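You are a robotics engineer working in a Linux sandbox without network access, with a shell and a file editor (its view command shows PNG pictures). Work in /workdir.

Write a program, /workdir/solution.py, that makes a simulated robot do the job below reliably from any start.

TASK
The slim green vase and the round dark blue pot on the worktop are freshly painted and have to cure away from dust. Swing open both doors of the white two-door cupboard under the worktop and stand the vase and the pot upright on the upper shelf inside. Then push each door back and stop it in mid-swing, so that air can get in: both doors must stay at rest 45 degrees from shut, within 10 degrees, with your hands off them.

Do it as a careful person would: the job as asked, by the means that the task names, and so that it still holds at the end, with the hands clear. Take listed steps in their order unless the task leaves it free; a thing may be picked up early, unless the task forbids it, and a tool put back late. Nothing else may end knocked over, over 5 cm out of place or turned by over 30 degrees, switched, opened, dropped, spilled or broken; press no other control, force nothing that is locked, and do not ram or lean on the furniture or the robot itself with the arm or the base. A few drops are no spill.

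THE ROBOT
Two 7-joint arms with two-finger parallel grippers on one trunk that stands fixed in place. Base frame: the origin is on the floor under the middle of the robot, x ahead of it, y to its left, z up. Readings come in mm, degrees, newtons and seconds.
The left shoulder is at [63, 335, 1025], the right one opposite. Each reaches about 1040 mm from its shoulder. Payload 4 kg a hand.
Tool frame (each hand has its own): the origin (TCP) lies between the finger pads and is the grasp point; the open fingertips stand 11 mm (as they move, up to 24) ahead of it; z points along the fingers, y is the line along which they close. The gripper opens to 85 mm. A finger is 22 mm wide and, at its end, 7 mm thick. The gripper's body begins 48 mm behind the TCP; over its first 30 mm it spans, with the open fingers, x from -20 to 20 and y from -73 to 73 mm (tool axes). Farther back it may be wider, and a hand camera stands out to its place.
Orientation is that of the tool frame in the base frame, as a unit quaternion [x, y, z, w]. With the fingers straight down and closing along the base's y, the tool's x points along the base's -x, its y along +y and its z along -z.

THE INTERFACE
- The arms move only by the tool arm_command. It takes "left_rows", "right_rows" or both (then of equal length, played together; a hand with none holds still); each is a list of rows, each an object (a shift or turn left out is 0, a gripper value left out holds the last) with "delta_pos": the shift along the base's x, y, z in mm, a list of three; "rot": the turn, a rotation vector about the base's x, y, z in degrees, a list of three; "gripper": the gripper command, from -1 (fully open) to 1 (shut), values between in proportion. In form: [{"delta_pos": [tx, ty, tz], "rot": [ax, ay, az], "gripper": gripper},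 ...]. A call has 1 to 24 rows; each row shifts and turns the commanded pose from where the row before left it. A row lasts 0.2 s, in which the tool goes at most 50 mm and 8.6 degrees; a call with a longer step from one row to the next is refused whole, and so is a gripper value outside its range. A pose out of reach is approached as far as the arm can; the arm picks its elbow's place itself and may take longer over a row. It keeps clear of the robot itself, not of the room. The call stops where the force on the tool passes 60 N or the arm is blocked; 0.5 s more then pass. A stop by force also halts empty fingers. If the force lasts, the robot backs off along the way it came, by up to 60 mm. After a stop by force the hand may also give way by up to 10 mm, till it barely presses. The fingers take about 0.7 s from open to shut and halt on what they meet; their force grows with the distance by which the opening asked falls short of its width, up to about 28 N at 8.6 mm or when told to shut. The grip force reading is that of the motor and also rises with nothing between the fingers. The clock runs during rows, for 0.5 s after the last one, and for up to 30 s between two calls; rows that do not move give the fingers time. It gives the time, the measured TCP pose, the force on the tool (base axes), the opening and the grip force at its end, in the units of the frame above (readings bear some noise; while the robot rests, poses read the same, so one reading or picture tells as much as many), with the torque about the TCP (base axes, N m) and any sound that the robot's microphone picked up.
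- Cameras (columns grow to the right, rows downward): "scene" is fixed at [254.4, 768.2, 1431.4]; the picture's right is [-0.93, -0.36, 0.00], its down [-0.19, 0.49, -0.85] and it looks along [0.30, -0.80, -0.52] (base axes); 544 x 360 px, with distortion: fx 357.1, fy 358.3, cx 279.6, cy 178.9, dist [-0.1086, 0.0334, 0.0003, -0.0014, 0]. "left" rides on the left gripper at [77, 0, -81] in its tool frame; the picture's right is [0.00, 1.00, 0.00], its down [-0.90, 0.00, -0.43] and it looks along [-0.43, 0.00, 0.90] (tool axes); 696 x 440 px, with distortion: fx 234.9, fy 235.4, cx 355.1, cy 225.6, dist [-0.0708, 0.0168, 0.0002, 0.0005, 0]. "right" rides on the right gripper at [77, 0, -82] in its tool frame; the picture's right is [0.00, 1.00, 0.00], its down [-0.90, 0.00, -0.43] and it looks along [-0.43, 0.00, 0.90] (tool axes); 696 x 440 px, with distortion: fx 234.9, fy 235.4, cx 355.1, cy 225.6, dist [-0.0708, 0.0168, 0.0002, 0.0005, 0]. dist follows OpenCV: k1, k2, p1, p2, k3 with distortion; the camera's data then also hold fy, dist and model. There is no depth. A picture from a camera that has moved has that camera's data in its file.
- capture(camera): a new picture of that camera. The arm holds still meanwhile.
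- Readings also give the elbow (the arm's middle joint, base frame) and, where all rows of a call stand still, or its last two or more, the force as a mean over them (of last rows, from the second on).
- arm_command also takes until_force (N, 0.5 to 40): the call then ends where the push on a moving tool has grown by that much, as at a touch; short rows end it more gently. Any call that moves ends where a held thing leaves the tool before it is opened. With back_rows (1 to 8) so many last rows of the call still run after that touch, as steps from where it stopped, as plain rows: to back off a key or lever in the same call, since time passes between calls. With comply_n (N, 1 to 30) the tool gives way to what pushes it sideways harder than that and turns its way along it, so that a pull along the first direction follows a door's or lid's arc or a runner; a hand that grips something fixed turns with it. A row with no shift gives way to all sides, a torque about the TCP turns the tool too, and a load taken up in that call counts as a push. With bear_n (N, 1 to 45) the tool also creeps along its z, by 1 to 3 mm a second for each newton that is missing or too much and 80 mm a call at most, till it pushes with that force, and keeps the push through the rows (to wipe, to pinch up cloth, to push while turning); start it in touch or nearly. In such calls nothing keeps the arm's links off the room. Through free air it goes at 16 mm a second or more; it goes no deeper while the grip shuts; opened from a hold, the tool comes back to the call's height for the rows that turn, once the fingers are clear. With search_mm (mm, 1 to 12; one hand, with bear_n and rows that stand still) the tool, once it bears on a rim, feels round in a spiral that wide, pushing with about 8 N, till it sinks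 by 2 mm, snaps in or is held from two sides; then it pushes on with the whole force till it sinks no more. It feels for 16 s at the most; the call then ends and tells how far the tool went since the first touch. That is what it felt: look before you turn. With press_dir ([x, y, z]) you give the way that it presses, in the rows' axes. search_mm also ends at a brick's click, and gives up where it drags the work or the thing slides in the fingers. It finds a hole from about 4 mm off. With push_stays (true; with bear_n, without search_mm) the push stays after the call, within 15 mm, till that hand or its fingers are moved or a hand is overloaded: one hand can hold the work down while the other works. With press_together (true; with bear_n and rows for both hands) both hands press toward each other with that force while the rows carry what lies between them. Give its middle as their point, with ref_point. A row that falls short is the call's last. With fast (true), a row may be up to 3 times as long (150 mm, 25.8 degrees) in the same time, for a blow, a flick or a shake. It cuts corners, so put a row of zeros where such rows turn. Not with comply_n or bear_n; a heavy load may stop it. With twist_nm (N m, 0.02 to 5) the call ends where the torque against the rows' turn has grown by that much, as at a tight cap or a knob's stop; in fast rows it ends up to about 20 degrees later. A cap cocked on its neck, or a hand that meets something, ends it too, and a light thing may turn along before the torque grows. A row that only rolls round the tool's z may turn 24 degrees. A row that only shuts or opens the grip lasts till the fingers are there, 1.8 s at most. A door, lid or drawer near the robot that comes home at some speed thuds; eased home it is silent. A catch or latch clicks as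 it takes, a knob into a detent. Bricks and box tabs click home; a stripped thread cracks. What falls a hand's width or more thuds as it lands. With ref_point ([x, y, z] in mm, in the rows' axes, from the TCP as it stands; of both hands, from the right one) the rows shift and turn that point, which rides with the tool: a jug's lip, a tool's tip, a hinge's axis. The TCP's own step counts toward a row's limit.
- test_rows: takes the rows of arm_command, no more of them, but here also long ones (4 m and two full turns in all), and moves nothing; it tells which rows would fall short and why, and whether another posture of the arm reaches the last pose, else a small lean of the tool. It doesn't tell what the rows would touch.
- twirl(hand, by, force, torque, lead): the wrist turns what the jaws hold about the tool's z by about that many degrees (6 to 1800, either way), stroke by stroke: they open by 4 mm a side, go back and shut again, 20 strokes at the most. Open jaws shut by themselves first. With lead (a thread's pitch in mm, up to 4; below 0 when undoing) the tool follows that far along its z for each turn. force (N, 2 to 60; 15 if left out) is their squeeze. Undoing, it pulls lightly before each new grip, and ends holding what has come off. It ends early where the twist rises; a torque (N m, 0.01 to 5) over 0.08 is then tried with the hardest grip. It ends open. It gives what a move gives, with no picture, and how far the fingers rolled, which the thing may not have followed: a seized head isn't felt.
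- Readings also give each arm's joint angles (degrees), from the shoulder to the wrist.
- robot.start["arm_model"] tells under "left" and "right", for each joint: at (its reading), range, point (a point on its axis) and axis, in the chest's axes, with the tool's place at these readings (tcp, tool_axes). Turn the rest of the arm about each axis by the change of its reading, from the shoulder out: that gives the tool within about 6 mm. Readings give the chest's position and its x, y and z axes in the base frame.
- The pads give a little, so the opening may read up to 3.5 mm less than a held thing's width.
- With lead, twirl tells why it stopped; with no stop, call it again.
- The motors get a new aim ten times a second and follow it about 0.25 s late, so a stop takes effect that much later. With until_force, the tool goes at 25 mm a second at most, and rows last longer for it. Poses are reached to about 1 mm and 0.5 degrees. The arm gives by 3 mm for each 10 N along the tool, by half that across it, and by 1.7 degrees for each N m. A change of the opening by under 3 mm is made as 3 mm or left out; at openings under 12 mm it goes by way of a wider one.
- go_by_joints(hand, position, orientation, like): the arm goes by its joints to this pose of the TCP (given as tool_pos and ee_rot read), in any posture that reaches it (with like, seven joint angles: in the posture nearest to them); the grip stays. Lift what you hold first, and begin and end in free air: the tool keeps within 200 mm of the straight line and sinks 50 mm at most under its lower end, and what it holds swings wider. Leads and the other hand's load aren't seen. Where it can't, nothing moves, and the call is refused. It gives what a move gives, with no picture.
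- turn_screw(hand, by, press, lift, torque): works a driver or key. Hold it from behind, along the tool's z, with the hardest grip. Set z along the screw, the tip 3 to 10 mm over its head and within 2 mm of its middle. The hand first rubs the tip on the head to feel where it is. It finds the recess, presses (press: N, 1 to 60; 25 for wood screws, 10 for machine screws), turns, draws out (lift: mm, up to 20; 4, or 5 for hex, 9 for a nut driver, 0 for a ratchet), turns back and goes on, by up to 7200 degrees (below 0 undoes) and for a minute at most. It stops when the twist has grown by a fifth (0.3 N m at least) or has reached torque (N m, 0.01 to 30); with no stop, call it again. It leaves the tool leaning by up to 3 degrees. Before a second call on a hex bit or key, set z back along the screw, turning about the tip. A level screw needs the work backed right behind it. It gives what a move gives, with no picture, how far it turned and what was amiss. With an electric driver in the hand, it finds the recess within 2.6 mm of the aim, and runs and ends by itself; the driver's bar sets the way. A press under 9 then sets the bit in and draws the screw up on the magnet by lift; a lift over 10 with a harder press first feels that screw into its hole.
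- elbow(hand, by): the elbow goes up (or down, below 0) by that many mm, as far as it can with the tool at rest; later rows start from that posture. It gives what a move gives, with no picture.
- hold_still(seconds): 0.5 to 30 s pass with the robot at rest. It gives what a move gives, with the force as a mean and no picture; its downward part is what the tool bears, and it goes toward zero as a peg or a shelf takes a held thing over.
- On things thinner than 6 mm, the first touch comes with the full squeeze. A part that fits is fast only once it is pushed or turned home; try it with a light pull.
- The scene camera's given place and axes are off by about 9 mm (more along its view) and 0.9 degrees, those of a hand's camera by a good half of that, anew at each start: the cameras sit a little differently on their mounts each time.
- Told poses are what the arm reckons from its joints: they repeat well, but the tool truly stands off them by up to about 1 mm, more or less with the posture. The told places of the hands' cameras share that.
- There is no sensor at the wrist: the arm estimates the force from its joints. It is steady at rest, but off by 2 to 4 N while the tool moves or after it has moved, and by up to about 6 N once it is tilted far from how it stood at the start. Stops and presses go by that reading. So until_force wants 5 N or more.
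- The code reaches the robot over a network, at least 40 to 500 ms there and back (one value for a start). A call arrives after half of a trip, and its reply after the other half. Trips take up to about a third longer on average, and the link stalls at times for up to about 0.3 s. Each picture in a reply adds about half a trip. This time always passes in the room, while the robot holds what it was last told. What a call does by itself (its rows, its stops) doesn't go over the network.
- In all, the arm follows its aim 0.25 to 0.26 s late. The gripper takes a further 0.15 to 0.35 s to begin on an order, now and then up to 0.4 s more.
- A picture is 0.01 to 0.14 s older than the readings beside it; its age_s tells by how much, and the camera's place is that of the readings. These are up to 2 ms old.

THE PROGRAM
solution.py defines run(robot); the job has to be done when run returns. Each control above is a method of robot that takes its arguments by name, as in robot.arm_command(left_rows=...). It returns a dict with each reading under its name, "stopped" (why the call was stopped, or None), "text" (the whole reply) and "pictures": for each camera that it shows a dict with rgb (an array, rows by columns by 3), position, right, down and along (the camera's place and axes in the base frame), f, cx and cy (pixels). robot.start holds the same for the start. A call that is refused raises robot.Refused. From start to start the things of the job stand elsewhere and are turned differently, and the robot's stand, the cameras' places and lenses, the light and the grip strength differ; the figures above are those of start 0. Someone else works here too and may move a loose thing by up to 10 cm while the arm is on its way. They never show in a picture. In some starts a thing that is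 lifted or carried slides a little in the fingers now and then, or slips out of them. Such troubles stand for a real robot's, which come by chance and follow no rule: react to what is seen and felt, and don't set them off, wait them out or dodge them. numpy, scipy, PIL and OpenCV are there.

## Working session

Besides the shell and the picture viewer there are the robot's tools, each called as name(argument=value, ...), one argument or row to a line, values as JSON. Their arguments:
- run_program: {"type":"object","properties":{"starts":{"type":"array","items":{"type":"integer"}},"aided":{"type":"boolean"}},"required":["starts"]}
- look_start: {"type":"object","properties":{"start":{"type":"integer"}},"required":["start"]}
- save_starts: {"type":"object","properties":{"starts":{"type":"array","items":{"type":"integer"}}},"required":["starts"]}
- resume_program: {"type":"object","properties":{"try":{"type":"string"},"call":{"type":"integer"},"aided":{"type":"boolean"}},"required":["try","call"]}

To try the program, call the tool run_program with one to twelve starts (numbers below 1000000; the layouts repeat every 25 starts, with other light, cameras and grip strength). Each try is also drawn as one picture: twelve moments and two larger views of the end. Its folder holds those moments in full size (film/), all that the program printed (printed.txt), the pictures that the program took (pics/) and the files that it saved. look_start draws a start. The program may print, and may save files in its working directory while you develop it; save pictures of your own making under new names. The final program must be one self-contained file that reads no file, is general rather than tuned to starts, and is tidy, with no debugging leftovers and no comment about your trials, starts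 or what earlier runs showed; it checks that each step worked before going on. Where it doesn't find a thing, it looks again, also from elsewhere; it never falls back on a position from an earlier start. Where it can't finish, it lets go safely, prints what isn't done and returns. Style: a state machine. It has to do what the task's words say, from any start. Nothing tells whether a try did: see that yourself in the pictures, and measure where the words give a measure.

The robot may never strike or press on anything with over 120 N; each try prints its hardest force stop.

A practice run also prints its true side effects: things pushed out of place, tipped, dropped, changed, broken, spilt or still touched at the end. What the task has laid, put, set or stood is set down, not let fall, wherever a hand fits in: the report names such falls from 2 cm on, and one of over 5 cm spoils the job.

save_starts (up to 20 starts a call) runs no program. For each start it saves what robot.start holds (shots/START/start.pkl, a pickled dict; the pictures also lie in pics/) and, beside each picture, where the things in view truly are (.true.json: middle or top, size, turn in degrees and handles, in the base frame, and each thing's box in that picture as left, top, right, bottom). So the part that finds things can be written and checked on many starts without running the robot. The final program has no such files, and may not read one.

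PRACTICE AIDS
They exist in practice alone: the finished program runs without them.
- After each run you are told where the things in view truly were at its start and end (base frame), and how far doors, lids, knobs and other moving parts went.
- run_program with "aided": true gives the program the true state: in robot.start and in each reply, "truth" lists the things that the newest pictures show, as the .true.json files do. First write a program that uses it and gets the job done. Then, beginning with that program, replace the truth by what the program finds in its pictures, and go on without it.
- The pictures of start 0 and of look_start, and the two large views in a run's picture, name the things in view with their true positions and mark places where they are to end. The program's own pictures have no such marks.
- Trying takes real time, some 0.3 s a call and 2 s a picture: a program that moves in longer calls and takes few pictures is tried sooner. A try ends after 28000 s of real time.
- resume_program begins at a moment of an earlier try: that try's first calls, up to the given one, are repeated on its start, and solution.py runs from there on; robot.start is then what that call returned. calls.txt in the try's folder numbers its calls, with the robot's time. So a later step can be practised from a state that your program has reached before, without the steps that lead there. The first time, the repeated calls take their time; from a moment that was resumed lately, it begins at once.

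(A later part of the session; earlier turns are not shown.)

run_program(
  starts=[7013,7014,7015,7016,7017,7018,7019,7020,7021,7022,7023,7024],
)

```text
start 7013: the program ran to its end; ended at 382 s after 152 calls; force stops 0; side effects: none; picture: runs/031_start7013/film.png
truly, at the start (base frame, mm): left paint cupboard door middle [604.0, 325.0, 490.0], turned to 0.0 degrees (shut 0.0, open 108.0); right paint cupboard door middle [921.0, 8.0, 490.0], turned to 0.0 degrees (shut 0.0, open 108.0); poured vase middle [873.0, 355.0, 945.0], turned -8.0 degrees; marbled pot middle [713.0, 267.0, 920.0], turned 104.0 degrees; kitchen scale tare button middle [640.0, 469.0, 889.0], slid to -0.0 (shut 0.0, open 2.0)
truly, at the end (base frame, mm): left paint cupboard door middle [449.0, 253.0, 490.0], turned to 44.6 degrees (shut 0.0, open 108.0); right paint cupboard door middle [849.0, -148.0, 490.0], turned to 45.0 degrees (shut 0.0, open 108.0); poured vase middle [875.0, 208.0, 575.0], turned 50.0 degrees; top paint cupboard shelf top [955.0, 360.0, 500.0], turned -45.0 degrees; marbled pot middle [685.0, 401.0, 550.0], turned 100.0 degrees; sponge middle [177.0, 912.0, 886.0]; mixing cup middle [453.0, 636.0, 917.0], turned 45.0 degrees
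truly, parts that move: left paint cupboard door turns from 0 (shut) to 108 (open) degrees: 0 at the start, 0 to 78.5 on the way, 44.6 at the end; right paint cupboard door turns from 0 (shut) to 108 (open) degrees: 0 at the start, 0 to 95.3 on the way, 45 at the end; kitchen scale tare button slides from 0 (shut) to 2 (open) mm: -0 at the start, -0 to -0 on the way, -0 at the end; top supply chest drawer slides from 0 (shut) to 445 (open) mm: 0 at the start, 0 to 0 on the way, 0 at the end
The left door stands at 45.0 degrees.
The right door stands at 44.8 degrees.
The job is done.

start 7014: the program ran to its end; ended at 362 s after 149 calls; force stops 0; side effects: none; picture: runs/031_start7014/film.png
truly, at the start (base frame, mm): left paint cupboard door middle [657.0, 403.0, 490.0], turned to 0.0 degrees (shut 0.0, open 108.0); right paint cupboard door middle [657.0, -45.0, 490.0], turned to 0.0 degrees (shut 0.0, open 108.0); poured vase middle [858.0, -28.0, 945.0], turned 71.0 degrees; marbled pot middle [750.0, 128.0, 920.0], turned 0.0 degrees
truly, at the end (base frame, mm): left paint cupboard door middle [497.0, 461.0, 490.0], turned to 44.5 degrees (shut 0.0, open 108.0); right paint cupboard door middle [496.0, -104.0, 490.0], turned to 44.8 degrees (shut 0.0, open 108.0); poured vase middle [768.0, 28.0, 575.0], turned 72.0 degrees; marbled pot middle [776.0, 180.0, 550.0], turned 26.0 degrees
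truly, parts that move: left paint cupboard door turns from 0 (shut) to 108 (open) degrees: 0 at the start, 0 to 97.1 on the way, 44.5 at the end; right paint cupboard door turns from 0 (shut) to 108 (open) degrees: 0 at the start, 0 to 95.3 on the way, 44.8 at the end; kitchen scale tare button slides from 0 (shut) to 2 (open) mm: -0 at the start, -0 to -0 on the way, -0 at the end; top supply chest drawer slides from 0 (shut) to 445 (open) mm: 0 at the start, 0 to 0 on the way, 0 at the end
The left door stands at 44.5 degrees.
The right door stands at 44.5 degrees.
The job is done.

start 7015: the program ran to its end; ended at 370 s after 153 calls; force stops 0; side effects: none; picture: runs/031_start7015/film.png
truly, at the start (base frame, mm): left paint cupboard door middle [707.0, 253.0, 490.0], turned to 0.0 degrees (shut 0.0, open 108.0); right paint cupboard door middle [707.0, -195.0, 490.0], turned to 0.0 degrees (shut 0.0, open 108.0); poured vase middle [713.0, -228.0, 945.0], turned 168.0 degrees; marbled pot middle [850.0, -58.0, 920.0], turned 49.0 degrees
truly, at the end (base frame, mm): left paint cupboard door middle [547.0, 311.0, 490.0], turned to 44.4 degrees (shut 0.0, open 108.0); right paint cupboard door middle [545.0, -256.0, 490.0], turned to 45.3 degrees (shut 0.0, open 108.0); poured vase middle [832.0, -20.0, 575.0], turned 168.0 degrees; marbled pot middle [830.0, 156.0, 550.0], turned 101.0 degrees
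truly, parts that move: left paint cupboard door turns from 0 (shut) to 108 (open) degrees: 0 at the start, 0 to 96.7 on the way, 44.4 at the end; right paint cupboard door turns from 0 (shut) to 108 (open) degrees: 0 at the start, 0 to 96.1 on the way, 45.3 at the end; top supply chest drawer slides from 0 (shut) to 445 (open) mm: 0 at the start, 0 to 0 on the way, 0 at the end; kitchen scale tare button slides from 0 (shut) to 2 (open) mm: -0 at the start, -0 to -0 on the way, -0 at the end
The left door stands at 44.0 degrees.
The right door stands at 45.2 degrees.
The job is done.

start 7016: the program ran to its end; ended at 365 s after 146 calls; force stops 0; side effects: none; picture: runs/031_start7016/film.png
truly, at the start (base frame, mm): left paint cupboard door middle [707.0, 253.0, 490.0], turned to 0.0 degrees (shut 0.0, open 108.0); right paint cupboard door middle [707.0, -195.0, 490.0], turned to 0.0 degrees (shut 0.0, open 108.0); poured vase middle [737.0, 14.0, 945.0], turned 65.0 degrees; marbled pot middle [769.0, 151.0, 920.0], turned -94.0 degrees
truly, at the end (base frame, mm): left paint cupboard door middle [547.0, 311.0, 490.0], turned to 44.5 degrees (shut 0.0, open 108.0); right paint cupboard door middle [545.0, -255.0, 490.0], turned to 45.1 degrees (shut 0.0, open 108.0); poured vase middle [834.0, -32.0, 575.0], turned 82.0 degrees; marbled pot middle [823.0, 135.0, 550.0], turned -78.0 degrees
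truly, parts that move: left paint cupboard door turns from 0 (shut) to 108 (open) degrees: 0 at the start, 0 to 96.9 on the way, 44.5 at the end; right paint cupboard door turns from 0 (shut) to 108 (open) degrees: 0 at the start, 0 to 95.8 on the way, 45.1 at the end; kitchen scale tare button slides from 0 (shut) to 2 (open) mm: -0 at the start, -0 to -0 on the way, -0 at the end
The left door stands at 44.2 degrees.
The right door stands at 45.2 degrees.
The job is done.

start 7017: the program ran to its end; ended at 387 s after 148 calls; force stops 0; side effects: none; picture: runs/031_start7017/film.png
truly, at the start (base frame, mm): left paint cupboard door middle [657.0, 403.0, 490.0], turned to 0.0 degrees (shut 0.0, open 108.0); right paint cupboard door middle [657.0, -45.0, 490.0], turned to 0.0 degrees (shut 0.0, open 108.0); poured vase middle [894.0, 111.0, 945.0], turned 37.0 degrees; marbled pot middle [729.0, 74.0, 920.0], turned -25.0 degrees
truly, at the end (base frame, mm): left paint cupboard door middle [497.0, 461.0, 490.0], turned to 44.5 degrees (shut 0.0, open 108.0); right paint cupboard door middle [493.0, -107.0, 490.0], turned to 45.8 degrees (shut 0.0, open 108.0); poured vase middle [774.0, -31.0, 575.0], turned 61.0 degrees; marbled pot middle [770.0, 108.0, 550.0], turned -22.0 degrees
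truly, parts that move: left paint cupboard door turns from 0 (shut) to 108 (open) degrees: 0 at the start, 0 to 96.5 on the way, 44.5 at the end; right paint cupboard door turns from 0 (shut) to 108 (open) degrees: 0 at the start, 0 to 96.3 on the way, 45.8 at the end; kitchen scale tare button slides from 0 (shut) to 2 (open) mm: -0 at the start, -0 to -0 on the way, -0 at the end; top supply chest drawer slides from 0 (shut) to 445 (open) mm: 0 at the start, 0 to 0 on the way, 0 at the end
The left door stands at 44.5 degrees.
The right door stands at 45.8 degrees.
The job is done.

start 7018: the program ran to its end; ended at 380 s after 149 calls; force stops 0; side effects: none; picture: runs/031_start7018/film.png
truly, at the start (base frame, mm): left paint cupboard door middle [707.0, 253.0, 490.0], turned to 0.0 degrees (shut 0.0, open 108.0); right paint cupboard door middle [707.0, -195.0, 490.0], turned to 0.0 degrees (shut 0.0, open 108.0); poured vase middle [784.0, -193.0, 945.0], turned 128.0 degrees; marbled pot middle [816.0, 37.0, 920.0], turned 35.0 degrees
truly, at the end (base frame, mm): left paint cupboard door middle [547.0, 312.0, 490.0], turned to 44.6 degrees (shut 0.0, open 108.0); right paint cupboard door middle [546.0, -255.0, 490.0], turned to 45.0 degrees (shut 0.0, open 108.0); poured vase middle [835.0, 73.0, 575.0], turned 144.0 degrees; marbled pot middle [818.0, -150.0, 550.0], turned 2.0 degrees
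truly, parts that move: left paint cupboard door turns from 0 (shut) to 108 (open) degrees: 0 at the start, 0 to 96.5 on the way, 44.6 at the end; right paint cupboard door turns from 0 (shut) to 108 (open) degrees: 0 at the start, 0 to 95.6 on the way, 45 at the end; kitchen scale tare button slides from 0 (shut) to 2 (open) mm: -0 at the start, -0 to -0 on the way, -0 at the end
The left door stands at 44.5 degrees.
The right door stands at 45.0 degrees.
The job is done.

start 7019: the program ran to its end; ended at 378 s after 154 calls; force stops 0; side effects: none; picture: runs/031_start7019/film.png
truly, at the start (base frame, mm): left paint cupboard door middle [657.0, 103.0, 490.0], turned to 0.0 degrees (shut 0.0, open 108.0); right paint cupboard door middle [657.0, -345.0, 490.0], turned to 0.0 degrees (shut 0.0, open 108.0); poured vase middle [877.0, -156.0, 945.0], turned -9.0 degrees; marbled pot middle [683.0, -117.0, 920.0], turned 101.0 degrees; rinse tub middle [830.0, -301.0, 930.0], turned 0.0 degrees
truly, at the end (base frame, mm): left paint cupboard door middle [496.0, 162.0, 490.0], turned to 44.7 degrees (shut 0.0, open 108.0); right paint cupboard door middle [495.0, -405.0, 490.0], turned to 45.2 degrees (shut 0.0, open 108.0); top paint cupboard shelf top [930.0, -121.0, 500.0], turned -90.0 degrees; marbled pot middle [771.0, 15.0, 550.0], turned 84.0 degrees
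truly, parts that move: left paint cupboard door turns from 0 (shut) to 108 (open) degrees: 0 at the start, 0 to 96.8 on the way, 44.7 at the end; right paint cupboard door turns from 0 (shut) to 108 (open) degrees: 0 at the start, 0 to 96.2 on the way, 45.2 at the end; top supply chest drawer slides from 0 (shut) to 445 (open) mm: 0 at the start, 0 to 0 on the way, 0 at the end; second supply chest drawer slides from 0 (shut) to 445 (open) mm: 0 at the start, 0 to 0 on the way, 0 at the end; third supply chest drawer slides from 0 (shut) to 445 (open) mm: 0 at the start, 0 to 0 on the way, 0 at the end; kitchen scale tare button slides from 0 (shut) to 2 (open) mm: -0 at the start, -0 to -0 on the way, -0 at the end
The left door stands at 44.5 degrees.
The right door stands at 44.8 degrees.
The job is done.

start 7020: the program ran to its end; ended at 394 s after 159 calls; force stops 0; side effects: none; picture: runs/031_start7020/film.png
truly, at the start (base frame, mm): left paint cupboard door middle [707.0, 253.0, 490.0], turned to 0.0 degrees (shut 0.0, open 108.0); right paint cupboard door middle [707.0, -195.0, 490.0], turned to 0.0 degrees (shut 0.0, open 108.0); poured vase middle [764.0, 22.0, 945.0], turned 125.0 degrees; marbled pot middle [800.0, 178.0, 920.0], turned 0.0 degrees
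truly, at the end (base frame, mm): left paint cupboard door middle [546.0, 312.0, 490.0], turned to 44.7 degrees (shut 0.0, open 108.0); right paint cupboard door middle [545.0, -255.0, 490.0], turned to 45.1 degrees (shut 0.0, open 108.0); poured vase middle [816.0, 96.0, 575.0], turned 129.0 degrees; marbled pot middle [831.0, -118.0, 550.0], turned -42.0 degrees
truly, parts that move: left paint cupboard door turns from 0 (shut) to 108 (open) degrees: 0 at the start, 0 to 97.1 on the way, 44.7 at the end; right paint cupboard door turns from 0 (shut) to 108 (open) degrees: 0 at the start, 0 to 96.3 on the way, 45.1 at the end; kitchen scale tare button slides from 0 (shut) to 2 (open) mm: -0 at the start, -0 to -0 on the way, -0 at the end
The left door stands at 44.2 degrees.
The right door stands at 45.5 degrees.
The job is done.

start 7021: the program ran to its end; ended at 396 s after 150 calls; force stops 0; side effects: none; picture: runs/031_start7021/film.png
truly, at the start (base frame, mm): left paint cupboard door middle [707.0, 353.0, 490.0], turned to 0.0 degrees (shut 0.0, open 108.0); right paint cupboard door middle [707.0, -95.0, 490.0], turned to 0.0 degrees (shut 0.0, open 108.0); poured vase middle [946.0, 279.0, 945.0], turned -42.0 degrees; marbled pot middle [765.0, 254.0, 920.0], turned -93.0 degrees; kitchen scale tare button middle [834.0, 378.0, 889.0], slid to -0.0 (shut 0.0, open 2.0)
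truly, at the end (base frame, mm): left paint cupboard door middle [547.0, 412.0, 490.0], turned to 44.6 degrees (shut 0.0, open 108.0); right paint cupboard door middle [544.0, -157.0, 490.0], turned to 45.7 degrees (shut 0.0, open 108.0); poured vase middle [816.0, -147.0, 575.0], turned -82.0 degrees; marbled pot middle [834.0, 46.0, 550.0], turned -144.0 degrees
truly, parts that move: left paint cupboard door turns from 0 (shut) to 108 (open) degrees: 0 at the start, 0 to 96.9 on the way, 44.6 at the end; right paint cupboard door turns from 0 (shut) to 108 (open) degrees: 0 at the start, 0 to 96 on the way, 45.7 at the end; kitchen scale tare button slides from 0 (shut) to 2 (open) mm: -0 at the start, -0 to -0 on the way, -0 at the end; top supply chest drawer slides from 0 (shut) to 445 (open) mm: 0 at the start, 0 to 0 on the way, 0 at the end
The left door stands at 44.2 degrees.
The right door stands at 45.8 degrees.
The job is done.

start 7022: the program ran to its end; ended at 361 s after 151 calls; force stops 0; side effects: none; picture: runs/031_start7022/film.png
truly, at the start (base frame, mm): left paint cupboard door middle [707.0, 253.0, 490.0], turned to 0.0 degrees (shut 0.0, open 108.0); right paint cupboard door middle [707.0, -195.0, 490.0], turned to 0.0 degrees (shut 0.0, open 108.0); poured vase middle [835.0, -181.0, 945.0], turned 2.0 degrees; marbled pot middle [872.0, -51.0, 920.0], turned -164.0 degrees
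truly, at the end (base frame, mm): left paint cupboard door middle [547.0, 312.0, 490.0], turned to 44.7 degrees (shut 0.0, open 108.0); right paint cupboard door middle [544.0, -256.0, 490.0], turned to 45.6 degrees (shut 0.0, open 108.0); poured vase middle [831.0, 96.0, 575.0], turned 28.0 degrees; marbled pot middle [829.0, -38.0, 550.0], turned -172.0 degrees
truly, parts that move: left paint cupboard door turns from 0 (shut) to 108 (open) degrees: 0 at the start, 0 to 97 on the way, 44.7 at the end; right paint cupboard door turns from 0 (shut) to 108 (open) degrees: 0 at the start, 0 to 96.1 on the way, 45.6 at the end; kitchen scale tare button slides from 0 (shut) to 2 (open) mm: -0 at the start, -0 to -0 on the way, -0 at the end
The left door stands at 44.8 degrees.
The right door stands at 45.5 degrees.
The job is done.

start 7023: the program ran to its end; ended at 342 s after 143 calls; force stops 0; side effects: none; picture: runs/031_start7023/film.png
truly, at the start (base frame, mm): left paint cupboard door middle [657.0, 503.0, 490.0], turned to 0.0 degrees (shut 0.0, open 108.0); right paint cupboard door middle [657.0, 55.0, 490.0], turned to 0.0 degrees (shut 0.0, open 108.0); poured vase middle [727.0, 263.0, 945.0], turned -142.0 degrees; marbled pot middle [889.0, 146.0, 920.0], turned 66.0 degrees
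truly, at the end (base frame, mm): left paint cupboard door middle [496.0, 562.0, 490.0], turned to 44.7 degrees (shut 0.0, open 108.0); right paint cupboard door middle [495.0, -5.0, 490.0], turned to 45.3 degrees (shut 0.0, open 108.0); marbled pot middle [771.0, 121.0, 550.0], turned 61.0 degrees
truly, parts that move: left paint cupboard door turns from 0 (shut) to 108 (open) degrees: 0 at the start, 0 to 97.2 on the way, 44.7 at the end; right paint cupboard door turns from 0 (shut) to 108 (open) degrees: 0 at the start, 0 to 95.3 on the way, 45.3 at the end; kitchen scale tare button slides from 0 (shut) to 2 (open) mm: -0 at the start, -0 to -0 on the way, -0 at the end
The left door stands at 44.5 degrees.
The right door stands at 45.2 degrees.
The job is done.

start 7024: the program ran to its end; ended at 367 s after 152 calls; force stops 0; side effects: none; picture: runs/031_start7024/film.png
truly, at the start (base frame, mm): left paint cupboard door middle [757.0, 253.0, 490.0], turned to 0.0 degrees (shut 0.0, open 108.0); right paint cupboard door middle [757.0, -195.0, 490.0], turned to 0.0 degrees (shut 0.0, open 108.0); poured vase middle [803.0, -189.0, 945.0], turned 92.0 degrees; marbled pot middle [850.0, -33.0, 920.0], turned 0.0 degrees
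truly, at the end (base frame, mm): left paint cupboard door middle [598.0, 311.0, 490.0], turned to 44.3 degrees (shut 0.0, open 108.0); right paint cupboard door middle [594.0, -256.0, 490.0], turned to 45.6 degrees (shut 0.0, open 108.0); poured vase middle [883.0, -7.0, 575.0], turned 99.0 degrees; marbled pot middle [884.0, 285.0, 550.0], turned 16.0 degrees
truly, parts that move: left paint cupboard door turns from 0 (shut) to 108 (open) degrees: 0 at the start, 0 to 96.4 on the way, 44.3 at the end; right paint cupboard door turns from 0 (shut) to 108 (open) degrees: 0 at the start, 0 to 96.1 on the way, 45.6 at the end; kitchen scale tare button slides from 0 (shut) to 2 (open) mm: -0 at the start, -0 to -0 on the way, -0 at the end
The left door stands at 43.8 degrees.
The right door stands at 45.8 degrees.
The job is done.
```

```bash
cd /workdir && for s in 7019 7023; do echo == $s; cat runs/031_start$s/printed.txt; ls runs/031_start$s/pics | tr '\n' ' '; echo; done; grep -l Setback runs/031_*/printed.txt
```

```text
== 7019
The left door stands at 44.5 degrees.
The right door stands at 44.8 degrees.
The job is done.
000_left.json 000_left.png 000_right.json 000_right.png 000_scene.json 000_scene.png 005_left.json 005_left.png 015_right.json 015_right.png 020_scene.json 020_scene.png 027_left.json 027_left.png 044_left.json 044_left.png 053_left.json 053_left.png 075_right.json 075_right.png 084_right.json 084_right.png 090_scene.json 090_scene.png 095_right.json 095_right.png 097_right.json 097_right.png 100_right.json 100_right.png 103_right.json 103_right.png 106_right.json 106_right.png 112_right.json 112_right.png 123_scene.json 123_scene.png 129_left.json 129_left.png 131_left.json 131_left.png 134_left.json 134_left.png 137_left.json 137_left.png 140_left.json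 140_left.png 146_left.json 146_left.png 156_left.json 156_left.png 164_left.json 164_left.png 172_right.json 172_right.png 180_right.json 180_right.png 187_scene.json 187_scene.png 188_scene.json 188_scene.png 
== 7023
The left door stands at 44.5 degrees.
The right door stands at 45.2 degrees.
The job is done.
000_left.json 000_left.png 000_right.json 000_right.png 000_scene.json 000_scene.png 007_left.json 007_left.png 016_right.json 016_right.png 020_scene.json 020_scene.png 025_left.json 025_left.png 042_left.json 042_left.png 051_left.json 051_left.png 075_right.json 075_right.png 084_right.json 084_right.png 090_scene.json 090_scene.png 095_left.json 095_left.png 097_left.json 097_left.png 100_left.json 100_left.png 103_left.json 103_left.png 107_left.json 107_left.png 113_left.json 113_left.png 118_scene.json 118_scene.png 124_left.json 124_left.png 126_left.json 126_left.png 129_left.json 129_left.png 132_left.json 132_left.png 135_left.json 135_left.png 141_left.json 141_left.png 150_left.json 150_left.png 158_left.json 158_left.png 164_right.json 164_right.png 172_right.json 172_right.png 176_scene.json 176_scene.png 177_scene.json 177_scene.png 
```

View /workdir/runs/031_start7019/film.png

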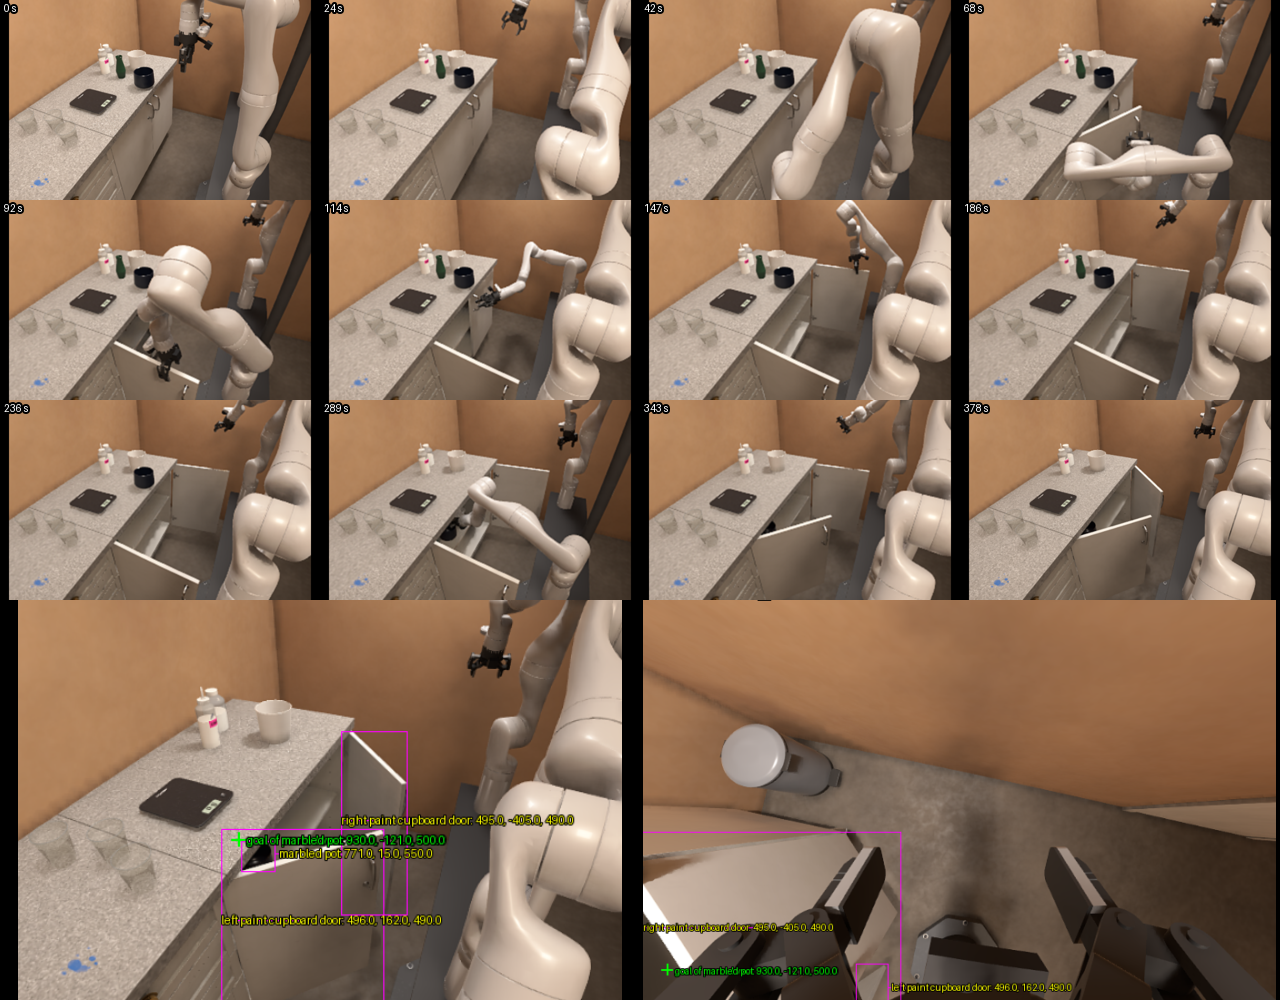

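View /workdir/runs/031_start7023/film.png

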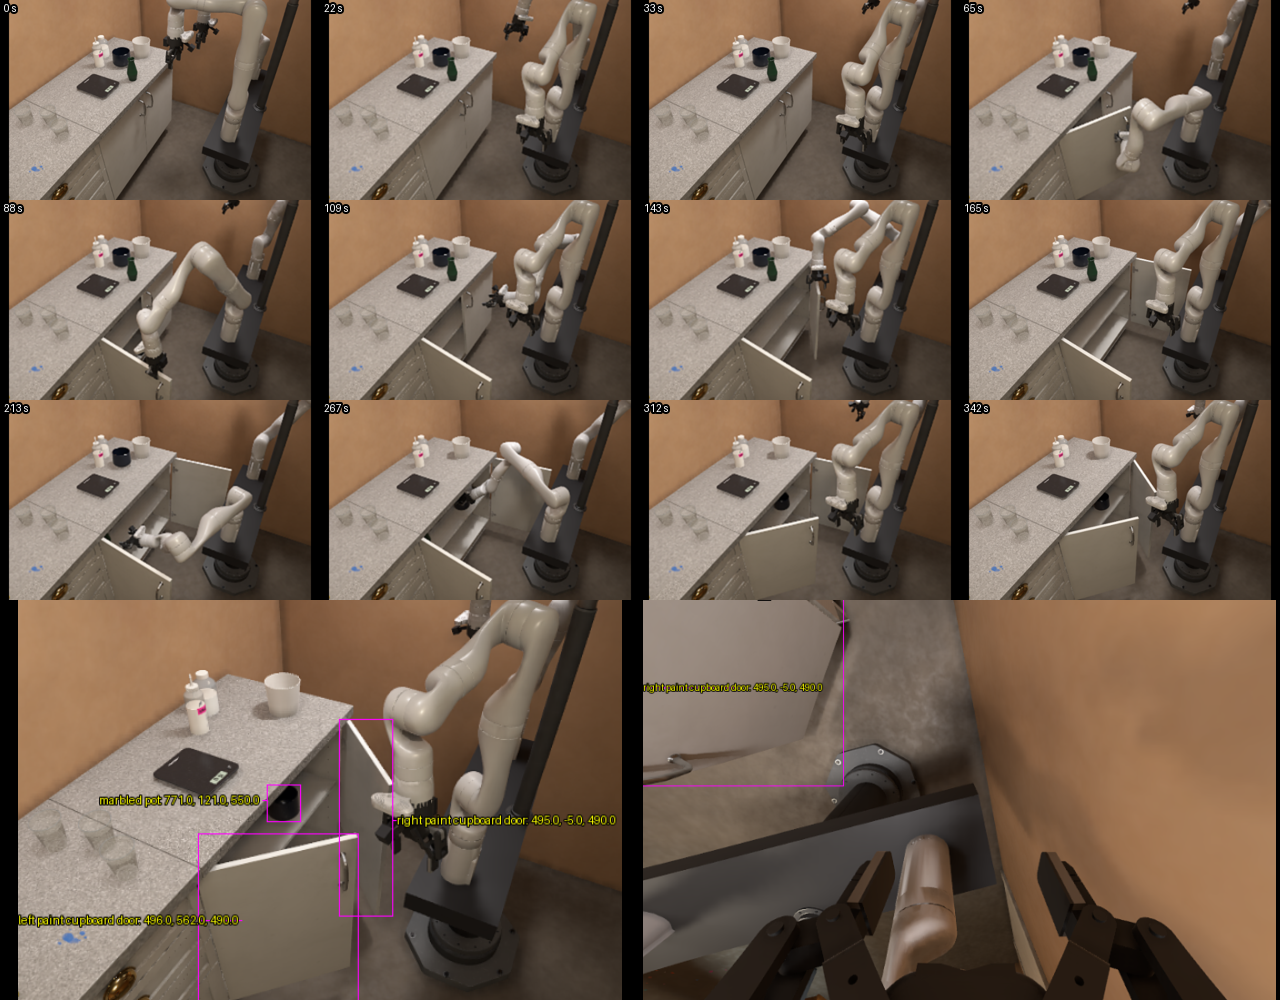

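```bash
cd /workdir && python3 - <<'E'
from PIL import Image, ImageDraw
sets=[('7019',['112_right','146_left']),('7023',['113_left','141_left'])]
W,H=696,440
im=Image.new('RGB',(2*W,2*H))
for r,(s,ns) in enumerate(sets):
    for c,n in enumerate(ns):
        p=Image.open(f'runs/031_start{s}/pics/{n}.png').convert('RGB').point(lambda v:int(255*(v/255)**0.7))
        ImageDraw.Draw(p).text((6,6),f'{s} {n}',fill='yellow'); im.paste(p,(c*W,r*H))
im.save('/tmp/vase_check.png')
E
```

```text
(no output)
```

View /tmp/vase_check.png

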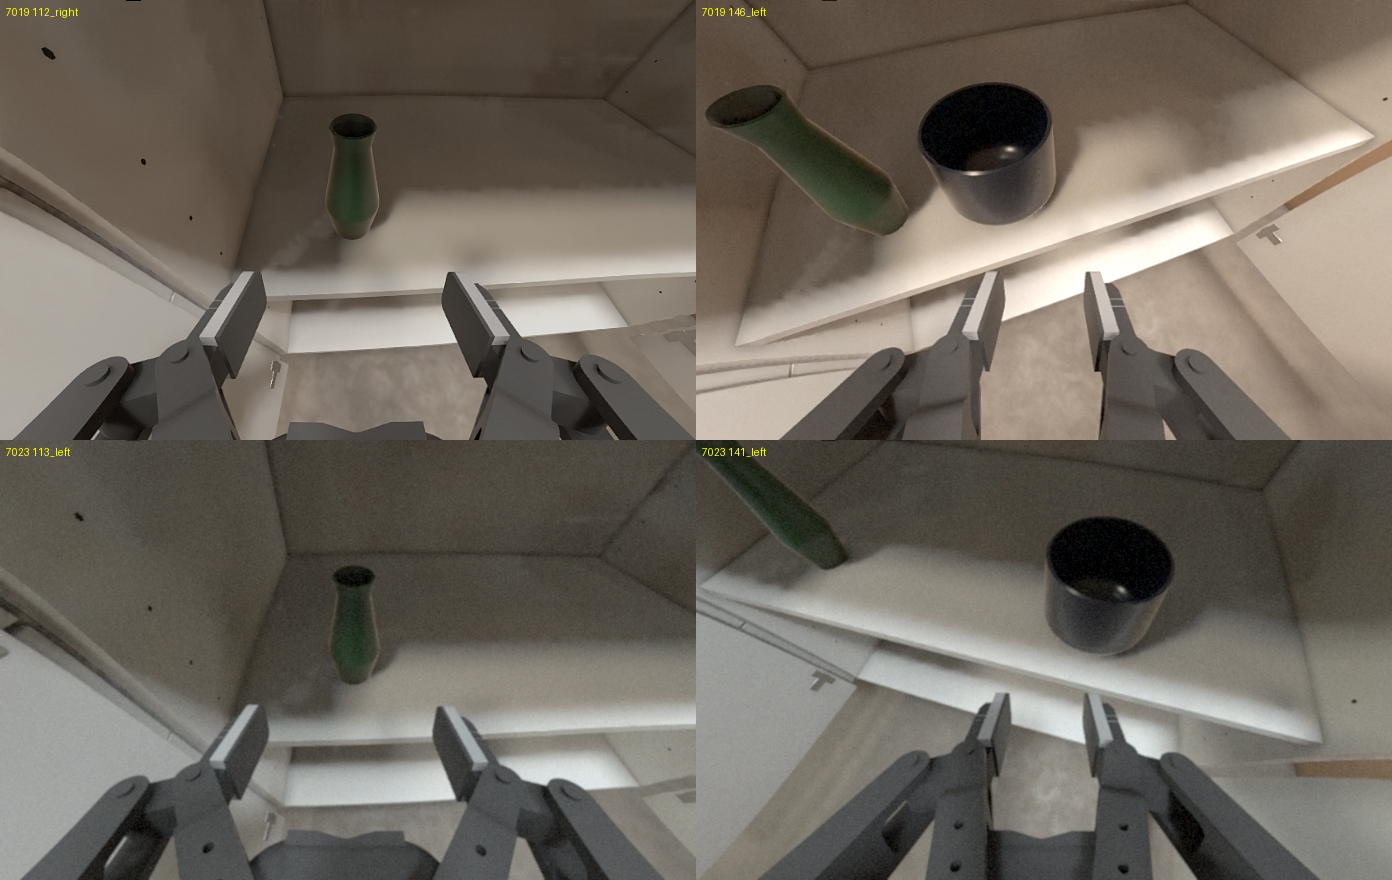

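```bash
cd /workdir && cmp solution.py dev/final_v1.py && echo same && python3 -m py_compile solution.py && grep -nE "truth|open\(|pickle|imread|imwrite|\.save" solution.py
```

```text
same
```

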